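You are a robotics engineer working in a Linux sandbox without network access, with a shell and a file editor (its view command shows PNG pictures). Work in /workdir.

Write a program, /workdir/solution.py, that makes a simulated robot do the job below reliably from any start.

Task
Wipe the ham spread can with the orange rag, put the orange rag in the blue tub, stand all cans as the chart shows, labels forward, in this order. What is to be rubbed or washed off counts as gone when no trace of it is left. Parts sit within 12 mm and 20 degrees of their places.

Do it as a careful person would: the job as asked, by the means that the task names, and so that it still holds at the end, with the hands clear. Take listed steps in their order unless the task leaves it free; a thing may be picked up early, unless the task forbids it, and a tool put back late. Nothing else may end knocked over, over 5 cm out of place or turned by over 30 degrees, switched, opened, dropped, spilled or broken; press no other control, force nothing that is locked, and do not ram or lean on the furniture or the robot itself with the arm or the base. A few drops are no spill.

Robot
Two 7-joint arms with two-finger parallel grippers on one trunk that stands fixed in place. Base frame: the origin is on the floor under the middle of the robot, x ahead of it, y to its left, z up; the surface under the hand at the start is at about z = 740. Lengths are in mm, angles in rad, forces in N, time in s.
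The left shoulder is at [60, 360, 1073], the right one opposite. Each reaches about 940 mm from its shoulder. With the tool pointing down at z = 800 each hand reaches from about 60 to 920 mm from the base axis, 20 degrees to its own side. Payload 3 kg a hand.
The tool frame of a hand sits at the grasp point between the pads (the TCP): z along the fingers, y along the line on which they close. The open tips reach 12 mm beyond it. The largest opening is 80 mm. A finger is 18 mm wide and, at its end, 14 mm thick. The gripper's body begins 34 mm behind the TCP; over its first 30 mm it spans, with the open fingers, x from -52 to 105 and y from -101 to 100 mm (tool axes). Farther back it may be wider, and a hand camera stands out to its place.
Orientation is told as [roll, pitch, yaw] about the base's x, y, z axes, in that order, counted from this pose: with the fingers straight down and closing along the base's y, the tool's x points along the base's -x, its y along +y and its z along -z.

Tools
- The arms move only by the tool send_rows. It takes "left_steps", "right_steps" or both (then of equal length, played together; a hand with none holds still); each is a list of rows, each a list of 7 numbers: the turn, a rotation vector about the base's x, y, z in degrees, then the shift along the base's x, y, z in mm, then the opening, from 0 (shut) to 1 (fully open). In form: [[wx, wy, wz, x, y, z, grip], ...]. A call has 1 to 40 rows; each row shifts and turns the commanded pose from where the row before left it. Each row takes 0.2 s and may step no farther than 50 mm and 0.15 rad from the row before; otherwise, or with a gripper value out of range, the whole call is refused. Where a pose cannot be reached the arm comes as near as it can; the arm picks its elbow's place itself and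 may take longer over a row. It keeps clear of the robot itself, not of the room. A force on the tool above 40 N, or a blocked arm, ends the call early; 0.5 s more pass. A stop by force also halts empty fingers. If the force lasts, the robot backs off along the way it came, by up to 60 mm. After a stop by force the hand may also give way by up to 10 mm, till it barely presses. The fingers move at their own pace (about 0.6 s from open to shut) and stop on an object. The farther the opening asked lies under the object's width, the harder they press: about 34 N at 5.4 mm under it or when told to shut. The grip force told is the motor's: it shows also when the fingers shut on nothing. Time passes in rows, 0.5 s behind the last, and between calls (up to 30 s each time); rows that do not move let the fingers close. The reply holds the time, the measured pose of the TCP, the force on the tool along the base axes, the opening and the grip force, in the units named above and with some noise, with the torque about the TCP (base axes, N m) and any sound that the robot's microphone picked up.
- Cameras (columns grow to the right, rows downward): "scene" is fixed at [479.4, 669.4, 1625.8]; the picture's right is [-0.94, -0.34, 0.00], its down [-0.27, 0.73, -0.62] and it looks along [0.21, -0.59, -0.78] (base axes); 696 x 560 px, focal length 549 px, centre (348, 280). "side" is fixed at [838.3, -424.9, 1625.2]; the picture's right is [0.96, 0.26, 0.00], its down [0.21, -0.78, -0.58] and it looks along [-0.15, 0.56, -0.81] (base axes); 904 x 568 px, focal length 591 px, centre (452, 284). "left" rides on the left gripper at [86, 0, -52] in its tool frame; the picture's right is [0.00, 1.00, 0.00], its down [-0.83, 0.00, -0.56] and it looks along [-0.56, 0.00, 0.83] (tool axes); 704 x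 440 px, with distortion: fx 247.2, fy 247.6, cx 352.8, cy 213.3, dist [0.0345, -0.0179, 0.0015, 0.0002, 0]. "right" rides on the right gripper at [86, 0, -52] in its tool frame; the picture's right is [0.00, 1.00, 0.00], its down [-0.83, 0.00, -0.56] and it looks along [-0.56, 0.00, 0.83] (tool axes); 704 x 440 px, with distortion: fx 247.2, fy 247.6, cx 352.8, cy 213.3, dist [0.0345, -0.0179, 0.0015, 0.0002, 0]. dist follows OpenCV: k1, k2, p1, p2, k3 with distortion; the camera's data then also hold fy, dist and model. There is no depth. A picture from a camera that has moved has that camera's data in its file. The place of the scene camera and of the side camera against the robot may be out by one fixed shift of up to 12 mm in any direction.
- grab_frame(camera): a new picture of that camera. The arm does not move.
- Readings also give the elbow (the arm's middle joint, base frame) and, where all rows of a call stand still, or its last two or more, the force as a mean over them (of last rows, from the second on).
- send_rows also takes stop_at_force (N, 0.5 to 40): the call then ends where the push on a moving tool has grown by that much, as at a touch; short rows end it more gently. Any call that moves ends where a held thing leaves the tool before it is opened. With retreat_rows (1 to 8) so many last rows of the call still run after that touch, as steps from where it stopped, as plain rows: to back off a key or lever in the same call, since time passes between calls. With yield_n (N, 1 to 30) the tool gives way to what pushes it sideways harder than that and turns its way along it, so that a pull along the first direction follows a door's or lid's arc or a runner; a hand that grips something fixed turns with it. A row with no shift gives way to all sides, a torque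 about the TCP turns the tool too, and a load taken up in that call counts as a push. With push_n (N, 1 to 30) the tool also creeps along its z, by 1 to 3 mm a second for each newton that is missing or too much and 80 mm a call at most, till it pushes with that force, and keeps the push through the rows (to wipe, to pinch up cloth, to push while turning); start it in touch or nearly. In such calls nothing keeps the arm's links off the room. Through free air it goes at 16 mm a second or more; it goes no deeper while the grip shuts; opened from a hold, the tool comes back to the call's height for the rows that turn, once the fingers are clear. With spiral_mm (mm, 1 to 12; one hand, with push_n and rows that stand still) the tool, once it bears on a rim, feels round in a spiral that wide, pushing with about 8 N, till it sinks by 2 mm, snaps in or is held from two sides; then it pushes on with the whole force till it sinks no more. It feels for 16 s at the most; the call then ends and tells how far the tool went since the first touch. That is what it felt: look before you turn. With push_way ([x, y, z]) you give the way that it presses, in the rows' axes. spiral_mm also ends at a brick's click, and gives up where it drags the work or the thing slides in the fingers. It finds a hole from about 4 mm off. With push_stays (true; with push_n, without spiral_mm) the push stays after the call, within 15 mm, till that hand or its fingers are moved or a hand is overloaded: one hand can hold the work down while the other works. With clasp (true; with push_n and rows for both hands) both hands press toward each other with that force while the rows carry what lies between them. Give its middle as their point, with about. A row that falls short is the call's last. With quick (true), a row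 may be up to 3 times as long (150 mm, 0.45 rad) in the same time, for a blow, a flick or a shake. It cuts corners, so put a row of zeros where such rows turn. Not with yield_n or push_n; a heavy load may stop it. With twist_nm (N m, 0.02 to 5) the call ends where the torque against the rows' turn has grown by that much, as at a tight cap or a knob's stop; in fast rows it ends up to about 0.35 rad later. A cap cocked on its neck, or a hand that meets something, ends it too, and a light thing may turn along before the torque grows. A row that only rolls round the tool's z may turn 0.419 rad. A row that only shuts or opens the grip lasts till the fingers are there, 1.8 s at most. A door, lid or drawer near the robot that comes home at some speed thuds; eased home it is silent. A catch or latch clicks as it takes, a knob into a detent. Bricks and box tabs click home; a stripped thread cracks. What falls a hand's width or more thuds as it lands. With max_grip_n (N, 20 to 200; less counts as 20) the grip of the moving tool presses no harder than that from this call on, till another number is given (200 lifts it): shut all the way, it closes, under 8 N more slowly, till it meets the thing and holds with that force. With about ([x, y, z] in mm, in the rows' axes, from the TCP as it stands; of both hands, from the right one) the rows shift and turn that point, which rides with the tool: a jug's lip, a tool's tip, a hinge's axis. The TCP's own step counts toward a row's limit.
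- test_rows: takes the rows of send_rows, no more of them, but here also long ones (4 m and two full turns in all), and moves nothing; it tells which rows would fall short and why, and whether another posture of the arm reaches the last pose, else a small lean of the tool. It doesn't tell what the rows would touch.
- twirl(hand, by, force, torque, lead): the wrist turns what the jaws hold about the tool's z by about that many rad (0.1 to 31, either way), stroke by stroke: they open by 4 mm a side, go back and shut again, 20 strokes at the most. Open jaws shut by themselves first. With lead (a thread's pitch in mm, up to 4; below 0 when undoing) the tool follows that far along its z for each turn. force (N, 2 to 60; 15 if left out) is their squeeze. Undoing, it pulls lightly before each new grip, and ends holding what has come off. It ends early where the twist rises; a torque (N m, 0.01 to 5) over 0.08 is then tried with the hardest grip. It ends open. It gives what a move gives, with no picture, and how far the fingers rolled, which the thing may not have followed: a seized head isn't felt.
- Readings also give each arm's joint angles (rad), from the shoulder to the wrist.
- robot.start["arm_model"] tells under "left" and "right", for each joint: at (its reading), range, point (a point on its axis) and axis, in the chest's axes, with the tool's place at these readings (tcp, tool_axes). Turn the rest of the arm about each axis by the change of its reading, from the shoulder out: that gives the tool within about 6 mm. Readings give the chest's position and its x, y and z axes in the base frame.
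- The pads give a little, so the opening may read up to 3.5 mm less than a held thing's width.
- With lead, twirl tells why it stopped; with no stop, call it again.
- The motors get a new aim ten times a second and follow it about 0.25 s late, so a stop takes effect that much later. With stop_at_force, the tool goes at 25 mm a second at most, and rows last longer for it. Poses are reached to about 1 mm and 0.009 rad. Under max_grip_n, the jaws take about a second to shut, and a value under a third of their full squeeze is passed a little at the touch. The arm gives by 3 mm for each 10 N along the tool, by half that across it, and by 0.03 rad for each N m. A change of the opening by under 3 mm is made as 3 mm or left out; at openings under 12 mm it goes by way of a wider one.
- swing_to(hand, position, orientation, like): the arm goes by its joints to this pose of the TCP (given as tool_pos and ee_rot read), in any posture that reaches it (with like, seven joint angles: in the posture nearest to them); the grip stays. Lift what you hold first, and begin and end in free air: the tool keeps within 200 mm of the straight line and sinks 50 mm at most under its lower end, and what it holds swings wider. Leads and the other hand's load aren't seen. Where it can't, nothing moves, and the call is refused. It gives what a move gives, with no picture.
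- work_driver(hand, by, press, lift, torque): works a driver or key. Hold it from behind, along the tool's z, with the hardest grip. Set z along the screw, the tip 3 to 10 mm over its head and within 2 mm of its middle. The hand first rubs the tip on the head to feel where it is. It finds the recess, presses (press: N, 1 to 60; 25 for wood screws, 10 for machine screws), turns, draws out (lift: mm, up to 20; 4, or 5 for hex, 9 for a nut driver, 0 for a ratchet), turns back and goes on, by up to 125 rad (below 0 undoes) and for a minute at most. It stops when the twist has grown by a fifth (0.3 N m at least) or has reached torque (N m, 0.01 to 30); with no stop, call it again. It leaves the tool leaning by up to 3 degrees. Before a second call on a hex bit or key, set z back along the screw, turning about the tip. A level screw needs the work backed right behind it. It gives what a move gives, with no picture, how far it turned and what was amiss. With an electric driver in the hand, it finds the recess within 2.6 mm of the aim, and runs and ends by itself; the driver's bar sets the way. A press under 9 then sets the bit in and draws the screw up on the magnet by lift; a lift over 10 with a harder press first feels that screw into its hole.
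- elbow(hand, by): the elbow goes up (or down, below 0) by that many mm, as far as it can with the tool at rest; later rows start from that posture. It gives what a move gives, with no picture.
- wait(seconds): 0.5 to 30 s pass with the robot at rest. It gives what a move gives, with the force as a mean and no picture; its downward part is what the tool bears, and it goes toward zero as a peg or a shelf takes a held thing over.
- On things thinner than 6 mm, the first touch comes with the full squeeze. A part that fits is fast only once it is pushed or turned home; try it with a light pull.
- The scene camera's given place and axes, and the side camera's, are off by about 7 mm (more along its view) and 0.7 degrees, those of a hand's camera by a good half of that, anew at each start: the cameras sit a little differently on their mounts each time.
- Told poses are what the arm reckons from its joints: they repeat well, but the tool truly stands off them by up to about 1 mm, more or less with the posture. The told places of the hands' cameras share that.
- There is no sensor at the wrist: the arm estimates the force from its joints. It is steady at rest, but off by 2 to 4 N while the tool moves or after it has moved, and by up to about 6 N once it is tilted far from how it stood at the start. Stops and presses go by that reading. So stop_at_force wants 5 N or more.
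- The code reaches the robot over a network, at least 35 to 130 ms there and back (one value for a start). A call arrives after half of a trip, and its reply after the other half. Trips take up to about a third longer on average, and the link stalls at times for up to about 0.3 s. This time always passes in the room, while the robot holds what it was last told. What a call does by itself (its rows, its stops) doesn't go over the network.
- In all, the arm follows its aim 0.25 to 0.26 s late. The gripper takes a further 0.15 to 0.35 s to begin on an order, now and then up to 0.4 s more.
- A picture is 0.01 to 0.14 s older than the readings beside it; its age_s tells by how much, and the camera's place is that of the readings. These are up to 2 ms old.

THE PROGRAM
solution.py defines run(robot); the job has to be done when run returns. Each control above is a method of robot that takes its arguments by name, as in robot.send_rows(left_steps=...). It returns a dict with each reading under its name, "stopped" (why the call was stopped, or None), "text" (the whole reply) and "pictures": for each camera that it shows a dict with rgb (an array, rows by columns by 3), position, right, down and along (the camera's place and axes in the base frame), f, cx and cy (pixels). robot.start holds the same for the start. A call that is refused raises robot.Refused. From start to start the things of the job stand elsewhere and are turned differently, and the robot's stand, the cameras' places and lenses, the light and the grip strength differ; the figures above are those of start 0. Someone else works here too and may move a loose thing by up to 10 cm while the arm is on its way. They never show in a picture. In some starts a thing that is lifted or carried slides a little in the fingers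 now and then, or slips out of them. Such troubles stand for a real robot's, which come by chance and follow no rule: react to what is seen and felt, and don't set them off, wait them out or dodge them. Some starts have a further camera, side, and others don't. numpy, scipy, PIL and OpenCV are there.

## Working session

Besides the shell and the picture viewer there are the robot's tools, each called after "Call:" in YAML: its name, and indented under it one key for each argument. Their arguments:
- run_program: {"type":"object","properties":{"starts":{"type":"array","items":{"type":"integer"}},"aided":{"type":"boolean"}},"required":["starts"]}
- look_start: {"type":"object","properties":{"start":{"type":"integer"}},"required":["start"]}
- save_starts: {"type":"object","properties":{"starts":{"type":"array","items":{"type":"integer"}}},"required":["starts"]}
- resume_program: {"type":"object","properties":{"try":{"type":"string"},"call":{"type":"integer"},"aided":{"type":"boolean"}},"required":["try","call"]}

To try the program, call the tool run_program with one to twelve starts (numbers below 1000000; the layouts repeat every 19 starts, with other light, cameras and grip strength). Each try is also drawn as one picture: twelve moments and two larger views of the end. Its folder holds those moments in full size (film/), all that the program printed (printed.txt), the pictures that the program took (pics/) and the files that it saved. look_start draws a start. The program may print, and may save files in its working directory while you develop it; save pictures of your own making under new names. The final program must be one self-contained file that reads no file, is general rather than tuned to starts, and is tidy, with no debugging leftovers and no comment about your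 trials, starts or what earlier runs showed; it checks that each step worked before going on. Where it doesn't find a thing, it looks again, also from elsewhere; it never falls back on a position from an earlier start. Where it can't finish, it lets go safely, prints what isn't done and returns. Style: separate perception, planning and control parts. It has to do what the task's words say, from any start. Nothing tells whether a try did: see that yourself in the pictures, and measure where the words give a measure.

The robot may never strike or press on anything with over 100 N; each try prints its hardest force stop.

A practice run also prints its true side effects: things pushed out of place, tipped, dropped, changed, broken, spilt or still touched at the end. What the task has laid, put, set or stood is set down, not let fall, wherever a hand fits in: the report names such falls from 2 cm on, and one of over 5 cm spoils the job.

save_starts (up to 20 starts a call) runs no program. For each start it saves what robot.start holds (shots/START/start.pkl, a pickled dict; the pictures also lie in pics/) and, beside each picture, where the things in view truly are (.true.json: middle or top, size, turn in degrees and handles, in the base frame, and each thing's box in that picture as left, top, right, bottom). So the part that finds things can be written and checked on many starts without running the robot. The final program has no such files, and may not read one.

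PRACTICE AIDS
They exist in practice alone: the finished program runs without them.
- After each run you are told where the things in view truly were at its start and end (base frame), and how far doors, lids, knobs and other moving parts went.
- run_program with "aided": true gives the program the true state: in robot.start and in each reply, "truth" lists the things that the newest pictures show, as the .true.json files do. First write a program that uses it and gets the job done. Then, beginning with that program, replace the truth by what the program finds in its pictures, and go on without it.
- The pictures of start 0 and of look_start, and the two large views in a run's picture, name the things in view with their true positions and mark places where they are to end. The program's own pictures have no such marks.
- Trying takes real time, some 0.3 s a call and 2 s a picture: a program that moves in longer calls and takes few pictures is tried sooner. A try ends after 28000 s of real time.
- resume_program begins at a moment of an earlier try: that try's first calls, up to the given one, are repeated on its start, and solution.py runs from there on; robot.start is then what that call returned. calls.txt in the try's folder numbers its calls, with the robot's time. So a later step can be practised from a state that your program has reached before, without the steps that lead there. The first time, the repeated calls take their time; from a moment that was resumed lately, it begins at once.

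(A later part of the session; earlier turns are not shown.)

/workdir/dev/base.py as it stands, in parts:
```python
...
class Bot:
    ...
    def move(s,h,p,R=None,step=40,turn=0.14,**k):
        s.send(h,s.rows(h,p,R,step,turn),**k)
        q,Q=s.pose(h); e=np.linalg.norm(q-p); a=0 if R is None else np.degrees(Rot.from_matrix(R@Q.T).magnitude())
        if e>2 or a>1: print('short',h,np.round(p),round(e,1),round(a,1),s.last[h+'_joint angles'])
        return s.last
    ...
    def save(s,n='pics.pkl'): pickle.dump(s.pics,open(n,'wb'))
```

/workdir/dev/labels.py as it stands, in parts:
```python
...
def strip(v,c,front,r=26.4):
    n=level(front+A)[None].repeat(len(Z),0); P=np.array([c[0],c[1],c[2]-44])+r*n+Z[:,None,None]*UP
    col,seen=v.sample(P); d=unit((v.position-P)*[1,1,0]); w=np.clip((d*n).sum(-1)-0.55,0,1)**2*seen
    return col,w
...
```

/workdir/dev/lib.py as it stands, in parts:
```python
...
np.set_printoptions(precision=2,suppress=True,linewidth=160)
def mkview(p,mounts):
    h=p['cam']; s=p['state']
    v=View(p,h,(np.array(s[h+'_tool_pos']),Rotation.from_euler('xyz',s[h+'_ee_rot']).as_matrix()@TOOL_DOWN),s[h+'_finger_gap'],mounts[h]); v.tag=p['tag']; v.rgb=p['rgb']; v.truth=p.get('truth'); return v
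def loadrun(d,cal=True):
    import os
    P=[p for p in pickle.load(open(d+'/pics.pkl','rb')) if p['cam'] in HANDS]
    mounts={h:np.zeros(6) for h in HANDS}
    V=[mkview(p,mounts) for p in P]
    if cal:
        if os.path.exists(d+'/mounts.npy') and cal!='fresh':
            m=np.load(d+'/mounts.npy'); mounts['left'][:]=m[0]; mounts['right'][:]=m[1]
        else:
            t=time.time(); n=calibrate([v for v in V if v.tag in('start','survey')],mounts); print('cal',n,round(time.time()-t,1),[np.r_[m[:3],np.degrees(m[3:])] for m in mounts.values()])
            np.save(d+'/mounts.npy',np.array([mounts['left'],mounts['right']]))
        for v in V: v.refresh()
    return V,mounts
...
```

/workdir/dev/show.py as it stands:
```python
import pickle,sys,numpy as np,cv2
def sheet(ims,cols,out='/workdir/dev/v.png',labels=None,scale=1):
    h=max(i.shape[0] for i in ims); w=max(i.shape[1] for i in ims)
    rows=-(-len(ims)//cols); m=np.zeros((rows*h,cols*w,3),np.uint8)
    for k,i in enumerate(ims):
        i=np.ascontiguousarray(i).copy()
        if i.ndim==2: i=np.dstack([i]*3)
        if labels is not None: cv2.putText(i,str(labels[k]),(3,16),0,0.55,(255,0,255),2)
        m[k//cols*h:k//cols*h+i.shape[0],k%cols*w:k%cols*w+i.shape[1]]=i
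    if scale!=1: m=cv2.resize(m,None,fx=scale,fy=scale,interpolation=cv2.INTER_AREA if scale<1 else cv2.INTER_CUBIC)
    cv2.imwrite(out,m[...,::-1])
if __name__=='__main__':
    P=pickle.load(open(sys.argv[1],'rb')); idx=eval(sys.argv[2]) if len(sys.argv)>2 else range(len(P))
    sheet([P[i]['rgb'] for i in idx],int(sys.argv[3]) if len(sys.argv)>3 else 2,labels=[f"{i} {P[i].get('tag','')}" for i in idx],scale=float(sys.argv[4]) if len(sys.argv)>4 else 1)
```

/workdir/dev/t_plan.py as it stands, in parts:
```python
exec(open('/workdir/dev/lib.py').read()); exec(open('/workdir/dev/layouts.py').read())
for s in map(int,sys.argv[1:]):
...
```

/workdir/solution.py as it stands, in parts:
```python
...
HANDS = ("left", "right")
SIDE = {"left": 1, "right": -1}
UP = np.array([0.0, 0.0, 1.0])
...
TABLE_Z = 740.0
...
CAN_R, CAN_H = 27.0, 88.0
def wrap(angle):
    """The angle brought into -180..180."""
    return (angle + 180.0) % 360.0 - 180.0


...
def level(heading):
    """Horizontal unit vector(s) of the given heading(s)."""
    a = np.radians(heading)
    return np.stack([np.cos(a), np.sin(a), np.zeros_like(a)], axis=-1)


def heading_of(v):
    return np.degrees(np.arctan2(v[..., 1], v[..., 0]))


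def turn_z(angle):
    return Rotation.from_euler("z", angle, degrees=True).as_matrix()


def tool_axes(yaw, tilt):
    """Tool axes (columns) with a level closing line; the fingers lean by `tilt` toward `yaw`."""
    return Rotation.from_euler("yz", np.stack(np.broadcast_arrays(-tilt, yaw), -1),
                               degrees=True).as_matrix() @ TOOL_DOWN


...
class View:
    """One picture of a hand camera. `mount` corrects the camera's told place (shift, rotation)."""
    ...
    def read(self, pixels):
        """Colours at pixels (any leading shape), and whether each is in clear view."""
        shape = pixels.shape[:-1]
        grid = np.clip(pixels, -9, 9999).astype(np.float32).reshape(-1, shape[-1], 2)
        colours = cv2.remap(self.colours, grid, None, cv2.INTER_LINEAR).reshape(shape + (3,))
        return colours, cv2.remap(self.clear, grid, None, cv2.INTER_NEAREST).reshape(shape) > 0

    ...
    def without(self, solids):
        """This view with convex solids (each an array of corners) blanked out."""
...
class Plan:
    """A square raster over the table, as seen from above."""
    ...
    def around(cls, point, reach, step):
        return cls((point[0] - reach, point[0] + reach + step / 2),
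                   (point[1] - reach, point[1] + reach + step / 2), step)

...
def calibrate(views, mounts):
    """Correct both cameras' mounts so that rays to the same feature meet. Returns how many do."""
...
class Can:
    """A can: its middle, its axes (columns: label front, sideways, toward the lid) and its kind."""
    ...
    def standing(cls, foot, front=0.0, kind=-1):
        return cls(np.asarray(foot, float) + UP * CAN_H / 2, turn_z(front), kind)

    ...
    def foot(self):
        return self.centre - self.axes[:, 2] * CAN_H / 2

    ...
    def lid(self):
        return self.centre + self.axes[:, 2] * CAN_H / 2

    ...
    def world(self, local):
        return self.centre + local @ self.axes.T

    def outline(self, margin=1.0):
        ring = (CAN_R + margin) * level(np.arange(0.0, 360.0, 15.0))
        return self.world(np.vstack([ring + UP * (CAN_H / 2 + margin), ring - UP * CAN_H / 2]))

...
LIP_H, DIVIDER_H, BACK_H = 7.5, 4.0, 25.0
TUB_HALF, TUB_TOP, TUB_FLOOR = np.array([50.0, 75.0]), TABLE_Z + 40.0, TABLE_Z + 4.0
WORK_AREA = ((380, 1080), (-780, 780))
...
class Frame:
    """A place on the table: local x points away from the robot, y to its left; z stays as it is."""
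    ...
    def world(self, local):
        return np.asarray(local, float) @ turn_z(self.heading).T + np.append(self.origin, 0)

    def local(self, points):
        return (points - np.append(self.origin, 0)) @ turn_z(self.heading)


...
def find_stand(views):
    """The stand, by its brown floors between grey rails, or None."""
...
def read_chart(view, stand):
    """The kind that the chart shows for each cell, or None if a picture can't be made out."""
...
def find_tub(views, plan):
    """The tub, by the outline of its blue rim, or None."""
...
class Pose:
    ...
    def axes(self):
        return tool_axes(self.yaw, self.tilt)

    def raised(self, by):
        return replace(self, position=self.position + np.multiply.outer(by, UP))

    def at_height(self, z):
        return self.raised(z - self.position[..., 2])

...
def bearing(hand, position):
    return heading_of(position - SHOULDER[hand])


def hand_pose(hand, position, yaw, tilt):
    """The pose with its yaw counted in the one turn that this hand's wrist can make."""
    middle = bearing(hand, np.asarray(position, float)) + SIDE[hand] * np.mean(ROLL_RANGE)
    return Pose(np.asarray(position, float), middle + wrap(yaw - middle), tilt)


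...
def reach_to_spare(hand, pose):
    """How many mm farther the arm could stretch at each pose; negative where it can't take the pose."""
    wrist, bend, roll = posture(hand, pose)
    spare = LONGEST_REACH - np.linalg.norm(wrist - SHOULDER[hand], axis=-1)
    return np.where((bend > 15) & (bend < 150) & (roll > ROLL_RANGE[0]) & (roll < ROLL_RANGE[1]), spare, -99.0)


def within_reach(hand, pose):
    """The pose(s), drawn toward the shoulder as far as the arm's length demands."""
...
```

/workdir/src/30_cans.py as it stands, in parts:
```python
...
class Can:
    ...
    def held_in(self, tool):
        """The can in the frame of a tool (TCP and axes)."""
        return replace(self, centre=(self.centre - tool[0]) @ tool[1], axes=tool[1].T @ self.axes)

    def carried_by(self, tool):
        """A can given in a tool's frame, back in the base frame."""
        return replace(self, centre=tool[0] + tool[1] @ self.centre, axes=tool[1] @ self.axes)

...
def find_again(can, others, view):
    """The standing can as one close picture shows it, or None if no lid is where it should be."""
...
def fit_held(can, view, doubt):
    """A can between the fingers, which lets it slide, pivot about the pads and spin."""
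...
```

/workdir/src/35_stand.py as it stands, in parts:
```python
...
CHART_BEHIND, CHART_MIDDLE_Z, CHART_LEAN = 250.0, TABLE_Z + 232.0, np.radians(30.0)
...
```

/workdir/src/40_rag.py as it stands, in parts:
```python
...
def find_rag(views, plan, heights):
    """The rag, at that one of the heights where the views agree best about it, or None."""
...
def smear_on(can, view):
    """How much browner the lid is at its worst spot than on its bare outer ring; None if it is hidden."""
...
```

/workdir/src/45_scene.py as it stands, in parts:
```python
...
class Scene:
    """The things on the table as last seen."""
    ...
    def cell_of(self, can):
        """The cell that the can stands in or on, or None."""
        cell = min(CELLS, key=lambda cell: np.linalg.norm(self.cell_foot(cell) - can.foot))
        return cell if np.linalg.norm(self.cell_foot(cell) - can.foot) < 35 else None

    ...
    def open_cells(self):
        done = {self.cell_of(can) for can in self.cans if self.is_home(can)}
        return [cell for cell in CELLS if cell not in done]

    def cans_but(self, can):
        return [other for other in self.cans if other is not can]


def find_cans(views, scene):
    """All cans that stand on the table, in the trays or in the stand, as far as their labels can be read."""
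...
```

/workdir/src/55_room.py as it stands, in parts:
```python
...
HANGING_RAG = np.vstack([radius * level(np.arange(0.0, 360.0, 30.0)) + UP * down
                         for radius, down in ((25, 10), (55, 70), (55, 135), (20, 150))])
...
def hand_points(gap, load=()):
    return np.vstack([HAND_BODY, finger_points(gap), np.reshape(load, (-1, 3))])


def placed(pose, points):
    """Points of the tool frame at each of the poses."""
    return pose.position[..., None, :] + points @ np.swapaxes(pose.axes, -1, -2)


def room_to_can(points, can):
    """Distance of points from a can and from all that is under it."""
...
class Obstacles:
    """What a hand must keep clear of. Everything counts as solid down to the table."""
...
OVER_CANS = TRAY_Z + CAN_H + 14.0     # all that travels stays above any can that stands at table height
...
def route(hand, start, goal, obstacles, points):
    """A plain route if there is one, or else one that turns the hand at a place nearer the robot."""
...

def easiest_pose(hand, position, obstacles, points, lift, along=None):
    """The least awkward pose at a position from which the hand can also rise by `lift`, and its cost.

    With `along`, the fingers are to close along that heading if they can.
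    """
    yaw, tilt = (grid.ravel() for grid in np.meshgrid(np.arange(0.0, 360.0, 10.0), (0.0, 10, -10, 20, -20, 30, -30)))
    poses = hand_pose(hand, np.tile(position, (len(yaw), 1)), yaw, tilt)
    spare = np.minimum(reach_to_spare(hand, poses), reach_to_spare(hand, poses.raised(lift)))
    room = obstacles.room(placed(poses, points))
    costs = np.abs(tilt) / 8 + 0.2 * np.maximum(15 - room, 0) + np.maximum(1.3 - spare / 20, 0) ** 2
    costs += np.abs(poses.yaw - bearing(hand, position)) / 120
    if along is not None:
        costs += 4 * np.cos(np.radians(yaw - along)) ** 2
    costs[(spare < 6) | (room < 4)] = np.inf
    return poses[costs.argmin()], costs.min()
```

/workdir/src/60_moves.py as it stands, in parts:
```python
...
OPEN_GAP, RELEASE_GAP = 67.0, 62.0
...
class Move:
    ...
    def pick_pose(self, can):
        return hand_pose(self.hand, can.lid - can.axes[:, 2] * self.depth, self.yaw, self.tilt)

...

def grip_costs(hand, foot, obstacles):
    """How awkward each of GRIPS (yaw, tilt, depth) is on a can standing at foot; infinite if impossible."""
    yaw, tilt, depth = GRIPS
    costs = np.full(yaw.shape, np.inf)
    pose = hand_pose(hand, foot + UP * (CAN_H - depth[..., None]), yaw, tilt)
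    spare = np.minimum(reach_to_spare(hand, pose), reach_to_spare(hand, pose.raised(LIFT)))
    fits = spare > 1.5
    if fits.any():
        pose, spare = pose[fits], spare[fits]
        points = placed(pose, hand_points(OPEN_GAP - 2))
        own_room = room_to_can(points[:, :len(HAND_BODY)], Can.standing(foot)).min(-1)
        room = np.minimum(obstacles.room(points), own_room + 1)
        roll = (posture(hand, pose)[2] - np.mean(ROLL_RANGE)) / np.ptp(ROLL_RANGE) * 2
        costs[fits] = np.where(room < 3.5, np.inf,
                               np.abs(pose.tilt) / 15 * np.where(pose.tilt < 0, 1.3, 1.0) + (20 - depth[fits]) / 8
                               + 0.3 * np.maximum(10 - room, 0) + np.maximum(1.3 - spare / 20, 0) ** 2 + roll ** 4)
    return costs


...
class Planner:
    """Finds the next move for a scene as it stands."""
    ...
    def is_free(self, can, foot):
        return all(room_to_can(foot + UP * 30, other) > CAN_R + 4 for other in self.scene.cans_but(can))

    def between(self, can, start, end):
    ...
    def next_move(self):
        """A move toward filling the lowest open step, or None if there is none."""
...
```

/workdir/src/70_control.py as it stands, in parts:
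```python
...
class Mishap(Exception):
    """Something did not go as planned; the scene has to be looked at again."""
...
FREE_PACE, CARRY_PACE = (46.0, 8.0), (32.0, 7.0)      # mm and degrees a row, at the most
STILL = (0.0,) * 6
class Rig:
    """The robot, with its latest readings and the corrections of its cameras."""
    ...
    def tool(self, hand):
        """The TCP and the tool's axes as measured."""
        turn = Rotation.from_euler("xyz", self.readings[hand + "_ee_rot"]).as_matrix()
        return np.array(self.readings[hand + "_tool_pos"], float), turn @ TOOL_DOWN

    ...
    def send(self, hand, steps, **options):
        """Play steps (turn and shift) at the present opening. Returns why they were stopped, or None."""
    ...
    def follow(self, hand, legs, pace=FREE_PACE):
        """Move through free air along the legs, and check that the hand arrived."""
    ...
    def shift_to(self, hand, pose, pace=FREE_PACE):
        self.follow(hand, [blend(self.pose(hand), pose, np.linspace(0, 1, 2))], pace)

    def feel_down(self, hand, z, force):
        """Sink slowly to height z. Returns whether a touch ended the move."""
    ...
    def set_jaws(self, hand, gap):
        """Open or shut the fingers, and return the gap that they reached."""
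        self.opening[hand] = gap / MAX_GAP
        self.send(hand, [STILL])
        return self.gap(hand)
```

```bash
cd /workdir && python3 - <<'E'
s=open('src/55_room.py').read()
a=s.index('def easiest_pose')
s=s[:a]+'''def easiest_pose(hand, point, obstacles, points, lift=0.0, along=None, past=0.0, tilts=(0, 10, -10, 20, -20, 30)):
    """The least awkward pose at a point from which the hand can also rise by `lift`, and its cost.

    With `along`, the fingers are to close along that heading if they can. With `past`, the TCP
    stands that far beyond the point as seen from the hand's camera.
    """
    yaw, tilt = (grid.ravel().astype(float) for grid in np.meshgrid(np.arange(0, 360, 10), tilts))
    poses = hand_pose(hand, point + past * level(yaw), yaw, tilt)
    spare = np.minimum(reach_to_spare(hand, poses), reach_to_spare(hand, poses.raised(lift)))
    room = obstacles.room(placed(poses, points))
    costs = (np.abs(tilt - tilts[0]) / 8 + np.abs(poses.yaw - bearing(hand, point)) / 120
             + 0.2 * np.maximum(16 - room, 0) + np.maximum(1.3 - spare / 20, 0) ** 2)
    if along is not None:
        costs += 4 * np.cos(np.radians(yaw - along)) ** 2
    costs[(spare < 6) | (room < 4)] = np.inf
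    return poses[costs.argmin()], costs.min()
'''
open('src/55_room.py','w').write(s)
s=open('src/60_moves.py').read()
s=s.replace('''def grip_costs(''','''def standing_pose(hand, held, foot, front):
    """The pose of the hand that stands a held can (given in the tool's frame) upright at foot."""
    axis = held.axes[:, 2]
    tilt = np.degrees(np.arctan2(-axis[0], -axis[2]))
    yaw = front - heading_of(tool_axes(0.0, tilt) @ held.axes[:, 0])
    return hand_pose(hand, foot - tool_axes(yaw, tilt) @ held.foot, yaw, tilt + 0 * yaw)


def grip_costs(''')
s=s.replace('''        return all(room_to_can(foot + UP * 30, other) > CAN_R + 4 for other in self.scene.cans_but(can))
''','''        tub = self.scene.tub
        return (np.max(np.abs(tub.local(foot)[:2]) - TUB_HALF) > CAN_R + 8
                and all(room_to_can(foot + UP * 30, other) > CAN_R + 2 for other in self.scene.cans_but(can)))
''')
open('src/60_moves.py','w').write(s)
E
cat > src/75_looking.py <<'E'


# ======================================================================================
# Control: getting about and looking
# ======================================================================================

PARKED = np.array([450.0, 420.0, 1060.0])
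USUAL_STAND = np.array([780.0, 0.0])
# Poses of the left hand for a look round (the right one mirrors them): place, yaw and tilt.
LOOK_ROUND = [((560, 250, 1010), 0, 0), ((620, 380, 980), -40, 15), ((700, 330, 1000), -100, 0),
              ((690, 200, 1000), -175, -15), ((680, 40, 980), -45, 10), ((640, 120, 970), 30, -10),
              ((690, 160, 1000), 70, 0)]
SHELF_LOOKS = [((-110, 40, 945), -10, 20), ((-70, 130, 960), -25, 15)]      # the same, in the stand's frame
CHART_LOOKS = [(0, -20, 1110), (-50, 60, 1090), (-50, -100, 1090), (-90, 0, 1130)]
RAG_HEIGHTS = TABLE_Z + np.array([10.0, 35.0, 65.0, 95.0])


def other_hand(hand):
    return HANDS[1 - HANDS.index(hand)]


class Surveyor:
    """Moves one hand at a time over the table, with the other one parked, and keeps the scene up to date."""

    def __init__(self, robot):
        self.rig = Rig(robot)
        self.scene = None
        self.rag_hand = None
        self.held = {}                # hand: the can in it, in the tool's frame
        self.parked = set()
        self.rounds = 0

    def points(self, hand):
        """The hand with what it carries."""
        load = self.held[hand].outline() if hand in self.held else HANGING_RAG if hand == self.rag_hand else ()
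        return hand_points(self.rig.gap(hand), load)

    def way_to(self, hand, goal):
        return route(hand, self.rig.pose(hand), goal, Obstacles(self.scene), self.points(hand))

    def go(self, hand, goal):
        legs = self.way_to(hand, goal)
        if legs is None:
            raise Mishap(f"there is no clear way for the {hand} hand")
        self.parked.discard(hand)
        self.rig.follow(hand, legs, CARRY_PACE if hand in self.held or hand == self.rag_hand else FREE_PACE)

    def park(self, hand):
        if hand not in self.parked:
            self.go(hand, hand_pose(hand, PARKED * [1, SIDE[hand], 1], 0.0, 0.0))
            self.parked.add(hand)

    def travel(self, hand, goal):
        self.park(other_hand(hand))
        self.go(hand, goal)

    def look(self, hand):
        """A picture, with a rag that hangs from the hand blanked out."""
        view = self.rig.look(hand)
        return view.without([view.tool[0] + HANGING_RAG * [1, 1, -1]]) if hand == self.rag_hand else view

    def looks_from(self, hand, poses):
        """Pictures from those of the poses that the hand can get to."""
        self.park(other_hand(hand))
        views = []
        for pose in poses:
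            pose = within_reach(hand, pose.raised(60.0 * (hand == self.rag_hand)), 20.0)
            if self.way_to(hand, pose):
                self.go(hand, pose)
                views.append(self.look(hand))
        return views

    def look_round(self):
        """Pictures of the whole table, from somewhat other places each time."""
        shift = np.zeros(3)
        if self.scene is not None:
            shift[:2] = 0.8 * (self.scene.stand.origin - USUAL_STAND)
        views = []
        for hand in sorted(HANDS, key=lambda hand: hand in self.parked, reverse=True)[::-1]:
            mirror, poses = np.array([1, SIDE[hand], 1]), []
            for count, (place, yaw, tilt) in enumerate(LOOK_ROUND):
                usual = mirror * place
                place = usual + shift + 25 * min(self.rounds, 1) * level(137.0 * (self.rounds + count))
                poses.append(hand_pose(hand, place, SIDE[hand] * yaw + bearing(hand, place) - bearing(hand, usual), tilt))
            if self.scene is not None and any(self.scene.cell_of(can) for can in self.scene.cans):
                stand = self.scene.stand
                poses += [hand_pose(hand, stand.world(mirror * place), stand.heading + SIDE[hand] * yaw, tilt)
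                          for place, yaw, tilt in SHELF_LOOKS]
            views += self.looks_from(hand, poses)
        self.rounds += 1
        return views

    def survey(self):
        """Look at everything afresh."""
        views = self.look_round()
        if self.scene is None:
            stand = calibrate(views, self.rig.mounts) > 150 and find_stand(views)
            if not stand:
                raise Mishap("the can stand is not to be seen")
            self.scene = Scene(stand, Frame(stand.world([CHART_BEHIND - 30, 0, 0])[:2], stand.heading))
        scene = self.scene
        scene.cans = find_cans(views, scene)
        scene.tub = find_tub(views, Plan(*WORK_AREA, 2.5)) or scene.tub
        scene.rag = None if self.rag_hand else find_rag(views, Plan(*WORK_AREA, 3.0), RAG_HEIGHTS)
        if scene.tub is None:
            raise Mishap("the tub is not to be seen")
        if scene.wanted is None:
            self.study_chart()
        return views

    def study_chart(self):
        stand = self.scene.stand
        hand = "left" if stand.origin[1] > 0 else "right"
        for place in CHART_LOOKS:
            for view in self.looks_from(hand, [hand_pose(hand, stand.world(place), stand.heading, 50.0)]):
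                found = read_chart(view, stand)
                if found:
                    self.scene.chart, self.scene.wanted = found
                    return
        raise Mishap("the chart can't be read")
E
cat > src/80_rag.py <<'E'


# ======================================================================================
# Control: work with the rag
# ======================================================================================

PINCH_GAP, LEAST_RAG_GAP = 60.0, 1.2
RAG_TRAVEL_Z = OVER_CANS + HANGING_RAG[:, 2].max() + 2
RUB_FORCE = 4.0
CLEAN = 0.035


def rubbing_steps(radii):
    """Steps round the lid's middle, one lap for each radius, that begin and end in the middle."""
    laps = np.linspace(0, len(radii) + 0.5, 16 * len(radii) + 9)
    radius = np.interp(laps, [0, *(np.arange(len(radii))[:, None] + [0.3, 1.1]).ravel(), laps[-1]],
                       [0, *np.repeat(radii, 2), 0])
    return [(0, 0, 0, *step) for step in np.diff(radius[:, None] * level(360 * laps), axis=0)]


class Wiper(Surveyor):
    """Takes up the rag, wipes a lid with it and lays it in the tub."""

    def pinch_pose(self, hand, rag):
        obstacles = Obstacles(self.scene, floor=TABLE_Z - 30)
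        obstacles.blocks = [block for block in obstacles.blocks
                            if np.any(np.abs(block[0].local(rag.middle)[:2]) > block[1])]
        along = self.scene.tub.heading + 90 if self.scene.in_tub(rag.middle) else rag.heading
        return easiest_pose(hand, rag.middle + UP * 12, obstacles, hand_points(PINCH_GAP), 200.0, along)

    def rub_pose(self, hand, can):
        return easiest_pose(hand, can.lid + UP * 20, Obstacles(self.scene), hand_points(5.0), 150.0)

    def tub_pose(self, hand):
        tub = self.scene.tub
        return easiest_pose(hand, tub.world([0, 0, TUB_FLOOR + 28]), Obstacles(replace(self.scene, tub=None), floor=TABLE_Z),
                            hand_points(PINCH_GAP), 220.0, tub.heading + 90, tilts=(0, 10, -10, 20))

    def peer_at(self, hand, point):
        """A picture of a point past the rag that hangs from the hand."""
        pose, cost = easiest_pose(hand, np.append(point[:2], RAG_TRAVEL_Z), Obstacles(self.scene),
                                  self.points(hand), past=105.0, tilts=(-20, -30, -12))
        if not np.isfinite(cost):
            raise Mishap(f"the {hand} hand can't get a view past the rag")
        self.travel(hand, pose)
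        return self.look(hand)

    def take_rag(self, can=None):
        """Pinch up the rag with the hand that best reaches it, the tub and the can to be wiped."""
        rig, scene = self.rig, self.scene
        if scene.rag is None:
            raise Mishap("the rag is not to be seen")
        hand = min(HANDS, key=lambda hand: min(self.pinch_pose(hand, scene.rag)[1], 50) + min(self.tub_pose(hand)[1], 20)
                   + (min(self.rub_pose(hand, can)[1], 20) if can else 0))
        rig.set_jaws(hand, PINCH_GAP)
        for _ in range(3):
            pose, cost = self.pinch_pose(hand, scene.rag)
            if not np.isfinite(cost):
                raise Mishap("the rag is out of reach")
            self.travel(hand, pose.at_height(max(pose.position[2] + 50, OVER_CANS + 45)))
            before = scene.rag
            scene.rag = find_rag([self.look(hand)], Plan.around(before.middle, 220, 2.0), [before.middle[2]])
            if scene.rag is None:
                raise Mishap("the rag is no longer where it was")
            if np.linalg.norm(scene.rag.middle - before.middle) < 20:
                break
        rig.shift_to(hand, pose.raised(35.0))
        rig.feel_down(hand, TABLE_Z + 8, 6.0)
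        if rig.pinch(hand) < LEAST_RAG_GAP:
            raise Mishap("the fingers missed the rag")
        if before.middle[2] < TABLE_Z + 15 and not scene.in_tub(before.middle):
            scene.bare_spots.append(np.append(before.middle[:2], TABLE_Z))
        self.rag_hand, scene.rag = hand, None
        rig.shift_to(hand, within_reach(hand, pose.at_height(RAG_TRAVEL_Z)), CARRY_PACE)

    def check_rag_held(self):
        if self.rig.gap(self.rag_hand) < LEAST_RAG_GAP:
            self.rag_hand = None
            raise Mishap("the rag has slipped out of the fingers")

    def inspect_lid(self, can, view):
        """The can as the view shows it, and how much smear is on its lid."""
        seen = find_again(can, self.scene.cans, view)
        smear = smear_on(seen, view) if seen else None
        if smear is None:
            raise Mishap(f"the {can.name} is no longer where it was")
        self.scene.cans[self.scene.cans.index(can)] = seen
        return seen, smear

    def rub(self, hand, can, radii):
        rig = self.rig
        pose, cost = self.rub_pose(hand, can)
        if not np.isfinite(cost):
            raise Mishap(f"the {can.name} is out of the rag's reach")
        self.travel(hand, pose.at_height(RAG_TRAVEL_Z))
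        rig.shift_to(hand, pose.raised(18.0), (15.0, 5.0))
        if not rig.feel_down(hand, can.lid[2] + 8, 5.0):
            raise Mishap(f"the rag did not meet the {can.name}")
        stopped = rig.send(hand, rubbing_steps(radii), push_n=RUB_FORCE, push_way=[0, 0, -1])
        if stopped:
            raise Mishap(stopped)
        rig.shift_to(hand, pose.at_height(RAG_TRAVEL_Z), CARRY_PACE)

    def wipe(self, can):
        """Rub the can's lid until no smear shows on it."""
        if self.rag_hand is None:
            self.take_rag(can)
        hand = self.rag_hand
        can, _ = self.inspect_lid(can, self.peer_at(hand, can.lid))
        for _ in range(3):
            self.check_rag_held()
            self.rub(hand, can, (12, 6, 14, 9, 12))
            can, smear = self.inspect_lid(can, self.peer_at(hand, can.lid))
            if smear < CLEAN:
                return
        raise Mishap(f"the smear on the {can.name} does not come off")

    def lay_rag_in_tub(self):
        rig, scene = self.rig, self.scene
        if self.rag_hand is None:
            self.take_rag()
        hand = self.rag_hand
        middle = scene.tub.world([0, 0, TUB_TOP])
        tub = find_tub([self.peer_at(hand, middle)], Plan.around(middle, 240, 2.0))
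        if tub is None:
            raise Mishap("the tub is no longer where it was")
        scene.tub = tub
        pose, cost = self.tub_pose(hand)
        if not np.isfinite(cost):
            raise Mishap("the tub is out of reach")
        self.travel(hand, pose.at_height(RAG_TRAVEL_Z))
        self.check_rag_held()
        rig.shift_to(hand, pose.raised(45.0), (14.0, 5.0))
        rig.feel_down(hand, pose.position[2], 6.0)
        rig.set_jaws(hand, PINCH_GAP - 10)
        self.rag_hand = None
        rig.shift_to(hand, pose.at_height(OVER_CANS + 60), CARRY_PACE)
        views = [self.look(hand)]
        views += self.looks_from(hand, [easiest_pose(hand, middle + UP * 150, Obstacles(scene), self.points(hand),
                                                     along=tub.heading, past=40.0)[0]])
        scene.rag = find_rag(views, Plan.around(middle, 240, 2.0), [TUB_TOP - 12])
        if not scene.rag_is_in_tub():
            raise Mishap("the rag does not lie in the tub")
E
cat > src/85_cans.py <<'E'


# ======================================================================================
# Control: work with the cans
# ======================================================================================

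HOVER = 62.0
HELD_GAP = 2 * CAN_R - 0.6
TOUCH_FORCE = 5.0


class Stocker(Wiper):
    """Also takes up cans and stands them down."""

    def pick(self, move):
        """Take the can between the fingers, after a close look at where it stands."""
        rig, scene, hand = self.rig, self.scene, move.hand
        self.park(other_hand(hand))
        gap = OPEN_GAP - 3 * (scene.cell_of(move.can) is not None)
        if abs(rig.gap(hand) - gap) > 2:
            rig.set_jaws(hand, gap)
        self.travel(hand, within_reach(hand, move.pick_pose(move.can).raised(HOVER)))
        can = find_again(move.can, scene.cans, self.look(hand))
        if can is None or np.linalg.norm(can.centre - move.can.centre) > 7:
            raise Mishap(f"the {move.can.name} is no longer where it was")
        pose = move.pick_pose(can)
        rig.shift_to(hand, pose.raised(move.depth + 22))
        if rig.feel_down(hand, pose.position[2], 9.0):
            raise Mishap(f"the fingers met something on their way down to the {can.name}")
        if abs(rig.set_jaws(hand, 0.0) - HELD_GAP) > 2.5:
            raise Mishap(f"the fingers did not close on the {can.name}")
        held = can.held_in(rig.tool(hand))
        self.held[hand] = replace(held, centre=held.centre * [1, 0, 1])
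        scene.cans.remove(move.can)
        if scene.cell_of(can) is None:
            scene.bare_spots.append(can.foot)
        self.look_at_held(hand, 0.0)

    def look_at_held(self, hand, doubt):
        """Find how the can lies in the hand now."""
        view = self.look(hand)
        held = fit_held(self.held[hand].carried_by(view.tool), view, doubt).held_in(view.tool)
        self.held[hand] = replace(held, centre=held.centre * [1, 0, 1])

    def lower(self, hand, pose):
        """Let the held can down on to what bears it. Returns how much higher than at the pose it touched."""
        rig = self.rig
        rig.shift_to(hand, pose.raised(LIP_H + 8), (20.0, 5.0))
        if not rig.feel_down(hand, pose.position[2] - 9, TOUCH_FORCE):
            raise Mishap("the can found nothing to stand on")
        return rig.tool(hand)[0][2] - pose.position[2]

    def place(self, hand, foot, front):
        """Stand the held can at foot with its label toward front, and see that it stands there."""
        rig, scene = self.rig, self.scene
        self.travel(hand, standing_pose(hand, self.held[hand], foot, front).raised(HOVER - 20))
        self.look_at_held(hand, 3.0)
        for miss in (0.0, -3.0, 3.0):
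            pose = standing_pose(hand, self.held[hand], foot + miss * level(scene.stand.heading), front)
            rig.shift_to(hand, pose.raised(HOVER - 30), (20.0, 5.0))
            if self.lower(hand, pose) < 3.5:
                break
        else:
            raise Mishap("the can does not go down into its place")
        can = Can.standing(foot, front, self.held[hand].kind)
        rig.set_jaws(hand, RELEASE_GAP)
        del self.held[hand]
        scene.cans.append(can)
        rig.shift_to(hand, within_reach(hand, pose.raised(HOVER)), CARRY_PACE)
        seen = find_again(can, scene.cans, self.look(hand))
        if seen is None:
            raise Mishap(f"the {can.name} does not stand where it was put")
        scene.cans[-1] = seen

    def carry_out(self, move):
        self.pick(move)
        self.place(move.hand, move.foot, move.front)
E
cat > src/90_job.py <<'E'


# ======================================================================================
# The job
# ======================================================================================

def run(robot):
    worker = Stocker(robot)
    worker.survey()
    scene = worker.scene
    worker.wipe(next(can for can in scene.cans if can.kind == 0))
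    worker.lay_rag_in_tub()
    while scene.open_cells():
        worker.carry_out(Planner(scene).next_move())
    worker.survey()
    for hand in HANDS:
        worker.park(hand)
E
python3 - <<'E'
s=open('/workdir/src/70_control.py').read()
s+='''
    def pinch(self, hand):
        """Shut the fingers while they press lightly on what is under them, and return their gap."""
        self.opening[hand] = 0.0
        self.send(hand, [STILL] * 6, push_n=4.0, push_way=[0, 0, -1])
        return self.gap(hand)
'''
open('/workdir/src/70_control.py','w').write(s)
s=open('/workdir/src/45_scene.py').read()
s=s.replace('''    def cans_but(''','''    def in_tub(self, points, margin=0.0):
        flat = np.asarray(points)[..., :2] - self.tub.origin
        return np.all(np.abs(flat @ turn_z(self.tub.heading)[:2, :2]) < TUB_HALF + margin, axis=-1)

    def rag_is_in_tub(self):
        return self.rag is not None and self.in_tub(self.rag.covered, 4.0).mean() > 0.96

    def cans_but(''')
open('/workdir/src/45_scene.py','w').write(s)
E
cat > dev/tail.py <<'E'


# ---- development recorder
import pickle as _pk, time as _tm, traceback as _tb, sys as _sys
np.set_printoptions(precision=1,suppress=True,linewidth=200)
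_PICS=[]; _M=[]; _LOG=open('log.txt','w')
def log(*a): print(*a,file=_LOG,flush=True)
def _rec(self,hand):
    r=self.robot.grab_frame(camera=hand); p=dict(r['pictures'][hand]); f=_sys._getframe(1); names=[]
    while f and len(names)<3:
        if not f.f_code.co_name.startswith(('<','_')) and f.f_code.co_name not in('look','looks_from'): names.append(f.f_code.co_name)
        f=f.f_back
    p.update(cam=hand,tag='survey' if names[0]=='look_round' else names[0],truth=r.get('truth'),state={k:v for k,v in self.readings.items() if k not in('pictures','text','truth','arm_model')})
    ok,buf=cv2.imencode('.png',p['rgb']); q=dict(p,rgb=None,png=buf); _PICS.append(q); self.truth=r.get('truth'); _M[:]=[self.mounts]
    log('  pic',len(_PICS)-1,hand,p['tag'],self.readings['time_s'])
    return View(p,hand,self.tool(hand),self.gap(hand),self.mounts[hand])
Rig.look=_rec
_send=Rig.send; _N=[0]
def _send2(self,hand,steps,**o):
    out=_send(self,hand,steps,**o); r=self.readings; _R[:]=[self]
    if out or o or len(steps)==1: log('  send',hand,len(steps),o,r['time_s'],r[hand+'_tool_pos'],'F',r[hand+'_ft_force'],'gap',r[hand+'_finger_gap'],out and out[:200])
    ex=[l for l in r['text'].split('\n') if not l.startswith(('left','right','chest','time')) and l.strip() and (not out or l[:30] not in out and out[:30] not in l)]
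    if ex: log('  text',ex)
    return out
Rig.send=_send2; _R=[]
def _true(can):
    t=getattr(_R[0],'truth',None) if _R else None
    t=[x for x in (t or []) if x['name'].endswith(' can')]
    if not t or can is None: return ''
    x=min(t,key=lambda x:np.linalg.norm(can.centre-x['centre']))
    return f"err {can.centre-x['centre']} front {wrap(can.front-x['yaw']+90):.0f} lean {can.lean:.1f}/{x['tilt']} {'' if x['name']==can.name else x['name']}"
def _wrap(name,show):
    f=globals()[name]
    def g(*a,**k):
        out=f(*a,**k); log('  '+name,show(out,*a)); return out
    globals()[name]=g
_wrap('find_again',lambda o,*a: o and f"{o.name} {o.centre} moved {o.centre-a[0].centre} m {o.match:.2f} {_true(o)}")
_wrap('fit_held',lambda o,*a: f"moved {o.centre-a[0].centre} spin {wrap(o.front-a[0].front):.1f} m {o.match:.2f} {_true(o)}")
_wrap('smear_on',lambda o,*a: o and round(o,3))
_wrap('find_rag',lambda o,*a: o and (o.middle,round(o.heading),len(o.covered)))
_wrap('find_tub',lambda o,*a: o and (o.origin,o.heading))
_wrap('find_cans',lambda o,*a: f"{len(o)} "+' '.join(f"{c.kind}:{c.centre}{c.front:.0f}/{c.match:.2f}"+(f"L{c.lean:.0f}" if c.lean>2 else '') for c in o))
_nm=Planner.next_move
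def _nm2(self):
    t=_tm.process_time(); m=_nm(self)
    log('MOVE',m and f"{m.hand} {m.can.name} {m.can.foot} -> {self.scene.cell_of(Can.standing(m.foot)) or m.foot} yaw {m.yaw:.0f}->{m.end_yaw:.0f} tilt {m.tilt} depth {m.depth}",f'cpu {_tm.process_time()-t:.1f}'); return m
Planner.next_move=_nm2
_mi=Mishap.__init__
def _mi2(self,*a): _mi(self,*a); log('MISHAP',*a); print('mishap',_R and _R[0].readings['time_s'],str(a[0])[:110])
Mishap.__init__=_mi2
_run=run
def run(robot):
    try: _run(robot)
    except Exception: log(_tb.format_exc()); print(_tb.format_exc()[-400:])
    finally:
        _pk.dump(_PICS,open('pics.pkl','wb'))
        if _M: np.save('mounts.npy',np.array([_M[0]['left'],_M[0]['right']]))
E
python3 - <<'E'
s=open('/workdir/dev/lib.py').read()
s=s.replace("def mkview(p,mounts):\n","def mkview(p,mounts):\n    if p['rgb'] is None: p['rgb']=cv2.imdecode(p['png'],1)\n")
s=s.replace("def loadrun(d,cal=True):","def loadrun(d,cal=True,idx=None):").replace("    mounts={h:np.zeros(6) for h in HANDS}\n    V=[mk","    if idx is not None: P=[P[i] for i in idx]\n    mounts={h:np.zeros(6) for h in HANDS}\n    V=[mk")
open('/workdir/dev/lib.py','w').write(s)
s=open('/workdir/dev/show.py').read()
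s=s.replace("sheet([P[i]['rgb'] for i in idx]","sheet([P[i]['rgb'] if P[i]['rgb'] is not None else cv2.imdecode(P[i]['png'],1) for i in idx]")
open('/workdir/dev/show.py','w').write(s)
E
cat > dev/x7.py <<'E'
def run(robot):
    w=Stocker(robot); w.survey(); sc=w.scene; rig=w.rig
    can=next(c for c in sc.cans if c.kind==0); w.take_rag(can); h=w.rag_hand; o=other_hand(h)
    can,_=w.inspect_lid(can,w.peer_at(h,can.lid))
    for radii in ((12,),(12,),(6,),(14,9)):
        w.rub(h,can,radii); can,_=w.inspect_lid(can,w.peer_at(h,can.lid)); rig.look(h)
    w.lay_rag_in_tub()
    for p in (0,30):
        w.travel(h,easiest_pose(h,can.lid+UP*60,Obstacles(sc),w.points(h),past=p,tilts=(-20,-10,0,10))[0]); can,_=w.inspect_lid(can,w.look(h))
    for _ in range(2): w.carry_out(Planner(sc).next_move())
E
cat src/*.py dev/x7.py dev/tail.py > solution.py; python3 -c "import ast;ast.parse(open('solution.py').read())"
```

```text
(no output)
```

Call:
run_program:
  starts: [0,14,5]
  aided: true

```text
start 0: the program ran to its end; ended at 150 s after 57 calls; force stops 0; side effects: shed rag is still touched; picture: runs/007_start0/film.png
truly, at the start (base frame, mm): ham spread can middle [747.0, -111.0, 788.0], turned -66.0 degrees; orange rag middle [578.0, 182.0, 750.0], its own corners [[566.0, 286.0, 749.0], [642.0, 209.0, 743.0], [561.0, 75.0, 750.0], [645.0, 158.0, 752.0]], 54% lying open; rag tub top [614.0, 9.0, 744.0], turned -75.0 degrees; cream corn can middle [824.0, 480.0, 788.0], turned 26.0 degrees; tomato paste can middle [742.0, 471.0, 788.0], turned -154.0 degrees; herring can middle [659.0, 462.0, 788.0], turned -49.0 degrees; herring can middle [833.0, 397.0, 788.0], turned -129.0 degrees; coconut cream can middle [751.0, 388.0, 788.0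], turned -69.0 degrees; chicken loaf can middle [668.0, 379.0, 788.0], turned -104.0 degrees; coconut cream can middle [829.0, -99.0, 788.0], turned -71.0 degrees; cream corn can middle [665.0, -124.0, 788.0], turned -141.0 degrees; tomato paste can middle [842.0, -182.0, 788.0], turned 69.0 degrees; herring can middle [760.0, -195.0, 788.0], turned -1.0 degrees; tomato paste can middle [678.0, -207.0, 788.0], turned -116.0 degrees; right delivery tray middle [753.0, -153.0, 751.0], turned -81.0 degrees; blue tub middle [614.0, 9.0, 760.0], turned -75.0 degrees
truly, at the end (base frame, mm): ham spread can middle [747.0, -112.0, 788.0], turned -66.0 degrees; orange rag middle [776.0, -204.0, 974.0], its own corners [[778.0, -129.0, 953.0], [798.0, -226.0, 938.0], [769.0, -223.0, 896.0], [810.0, -268.0, 978.0]], 24% lying open; rag tub top [614.0, 9.0, 744.0], turned -75.0 degrees; cream corn can middle [824.0, 480.0, 788.0], turned 26.0 degrees; tomato paste can middle [742.0, 471.0, 788.0], turned -154.0 degrees; herring can middle [659.0, 462.0, 788.0], turned -49.0 degrees; herring can middle [833.0, 397.0, 788.0], turned -129.0 degrees; coconut cream can middle [751.0, 388.0, 788.0], turned -69.0 degrees; chicken loaf can middle [668.0, 379.0, 788.0], turned -104.0 degrees; coconut cream can middle [829.0, -99.0, 788.0], turned -71.0 degrees; cream corn can middle [665.0, -124.0, 788.0], turned -141.0 degrees; tomato paste can middle [842.0, -182.0, 788.0], turned 69.0 degrees; herring can middle [760.0, -195.0, 788.0], turned -1.0 degrees; tomato paste can middle [678.0, -207.0, 788.0], turned -116.0 degrees; right delivery tray middle [753.0, -153.0, 751.0], turned -81.0 degrees; blue tub middle [614.0, 9.0, 760.0], turned -75.0 degrees
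mishap 149.5 the ham spread can is no longer where it was
_run(robot)
         ~~~~^^^^^^^
  File "solution.py", line 1787, in run
    w.rub(h,can,radii); can,_=w.inspect_lid(can,w.peer_at(h,can.lid)); rig.look(h)
                              ~~~~~~~~~~~~~^^^^^^^^^^^^^^^^^^^^^^^^^^
  File "solution.py", line 1630, in inspect_lid
    raise Mishap(f"the {can.name} is no longer where it was")
<run_path>.Mishap: the ham spread can is no longer where it was

start 14: the program ran to its end; ended at 207 s after 84 calls; force stops 0; side effects: none; picture: runs/007_start14/film.png
truly, at the start (base frame, mm): ham spread can middle [706.0, -396.0, 788.0], turned -87.0 degrees; orange rag middle [618.0, -39.0, 750.0], its own corners [[646.0, 61.0, 749.0], [688.0, -38.0, 743.0], [565.0, -131.0, 754.0], [671.0, -87.0, 752.0]], 54% lying open; rag tub top [593.0, -215.0, 744.0], turned -100.0 degrees; cream corn can middle [927.0, 214.0, 788.0], turned 14.0 degrees; tomato paste can middle [844.0, 223.0, 788.0], turned -166.0 degrees; herring can middle [762.0, 231.0, 788.0], turned -61.0 degrees; herring can middle [918.0, 130.0, 788.0], turned -141.0 degrees; coconut cream can middle [835.0, 139.0, 788.0], turned -81.0 degrees; chicken loaf can middle [753.0, 148.0, 788.0], turned -116.0 degrees; coconut cream can middle [787.0, -414.0, 788.0], turned -92.0 degrees; cream corn can middle [625.0, -378.0, 788.0], turned -162.0 degrees; tomato paste can middle [769.0, -496.0, 788.0], turned 48.0 degrees; herring can middle [688.0, -478.0, 788.0], turned -22.0 degrees; tomato paste can middle [607.0, -460.0, 788.0], turned -137.0 degrees; blue tub middle [593.0, -215.0, 760.0], turned -100.0 degrees; right delivery tray middle [697.0, -437.0, 751.0], turned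 -102.0 degrees
truly, at the end (base frame, mm): ham spread can middle [707.0, -396.0, 788.0], turned -86.0 degrees; orange rag middle [586.0, -218.0, 762.0], its own corners [[593.0, -170.0, 752.0], [631.0, -240.0, 756.0], [583.0, -240.0, 747.0], [633.0, -255.0, 788.0]], 31% lying open; rag tub top [593.0, -215.0, 744.0], turned -100.0 degrees; cream corn can middle [927.0, 214.0, 788.0], turned 14.0 degrees; tomato paste can middle [844.0, 223.0, 788.0], turned -166.0 degrees; herring can middle [762.0, 231.0, 788.0], turned -61.0 degrees; herring can middle [918.0, 130.0, 788.0], turned -141.0 degrees; coconut cream can middle [835.0, 139.0, 788.0], turned -81.0 degrees; chicken loaf can middle [753.0, 148.0, 788.0], turned -116.0 degrees; coconut cream can middle [787.0, -414.0, 788.0], turned -92.0 degrees; cream corn can middle [625.0, -378.0, 788.0], turned -162.0 degrees; tomato paste can middle [769.0, -496.0, 788.0], turned 48.0 degrees; herring can middle [688.0, -478.0, 788.0], turned -22.0 degrees; tomato paste can middle [607.0, -460.0, 788.0], turned -137.0 degrees; blue tub middle [593.0, -215.0, 760.0], turned -100.0 degrees; right delivery tray middle [697.0, -437.0, 751.0], turned -102.0 degrees
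mishap 206.4 the rag does not lie in the tub
Traceback (most recent call last):
  File "solution.py", line 1844, in run
    try: _run(robot)
         ~~~~^^^^^^^
  File "solution.py", line 1788, in run
    w.lay_rag_in_tub()
    ~~~~~~~~~~~~~~~~^^
  File "solution.py", line 1687, in lay_rag_in_tub
    raise Mishap("the rag does not lie in the tub")
<run_path>.Mishap: the rag does not lie in the tub

start 5: the program ran to its end; ended at 281 s after 120 calls; force stops 0; side effects: none; picture: runs/007_start5/film.png
truly, at the start (base frame, mm): ham spread can middle [732.0, -69.0, 788.0], turned -68.0 degrees; orange rag middle [571.0, 214.0, 751.0], its own corners [[556.0, 316.0, 749.0], [635.0, 241.0, 743.0], [573.0, 132.0, 780.0], [638.0, 190.0, 755.0]], 51% lying open; rag tub top [609.0, 60.0, 744.0], turned -78.0 degrees; cream corn can middle [653.0, 523.0, 788.0], turned 41.0 degrees; tomato paste can middle [575.0, 494.0, 788.0], turned -139.0 degrees; herring can middle [498.0, 465.0, 788.0], turned -34.0 degrees; herring can middle [682.0, 445.0, 788.0], turned -114.0 degrees; coconut cream can middle [605.0, 415.0, 788.0], turned -54.0 degrees; chicken loaf can middle [527.0, 386.0, 788.0], turned -89.0 degrees; coconut cream can middle [814.0, -60.0, 788.0], turned -73.0 degrees; cream corn can middle [650.0, -79.0, 788.0], turned -143.0 degrees; tomato paste can middle [824.0, -143.0, 788.0], turned 67.0 degrees; herring can middle [742.0, -153.0, 788.0], turned -3.0 degrees; tomato paste can middle [660.0, -163.0, 788.0], turned -118.0 degrees; left delivery tray middle [590.0, 455.0, 751.0], turned -69.0 degrees; blue tub middle [609.0, 60.0, 760.0], turned -78.0 degrees
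truly, at the end (base frame, mm): ham spread can middle [729.0, 52.0, 806.0], turned -78.0 degrees; orange rag middle [605.0, 57.0, 760.0], its own corners [[628.0, 134.0, 749.0], [653.0, 66.0, 783.0], [579.0, 33.0, 747.0], [661.0, 31.0, 752.0]], 36% lying open; rag tub top [609.0, 60.0, 744.0], turned -78.0 degrees; cream corn can middle [653.0, 523.0, 788.0], turned 41.0 degrees; tomato paste can middle [676.0, 283.0, 806.0], turned -77.0 degrees; herring can middle [498.0, 465.0, 788.0], turned -34.0 degrees; herring can middle [683.0, 445.0, 788.0], turned -114.0 degrees; coconut cream can middle [605.0, 415.0, 788.0], turned -54.0 degrees; chicken loaf can middle [527.0, 386.0, 788.0], turned -89.0 degrees; coconut cream can middle [815.0, -60.0, 788.0], turned -73.0 degrees; cream corn can middle [650.0, -80.0, 788.0], turned -143.0 degrees; tomato paste can middle [825.0, -143.0, 788.0], turned 67.0 degrees; herring can middle [742.0, -153.0, 788.0], turned -3.0 degrees; tomato paste can middle [660.0, -163.0, 788.0], turned -118.0 degrees; blue tub middle [609.0, 60.0, 760.0], turned -78.0 degrees; right delivery tray middle [737.0, -111.0, 751.0], turned -83.0 degrees
```

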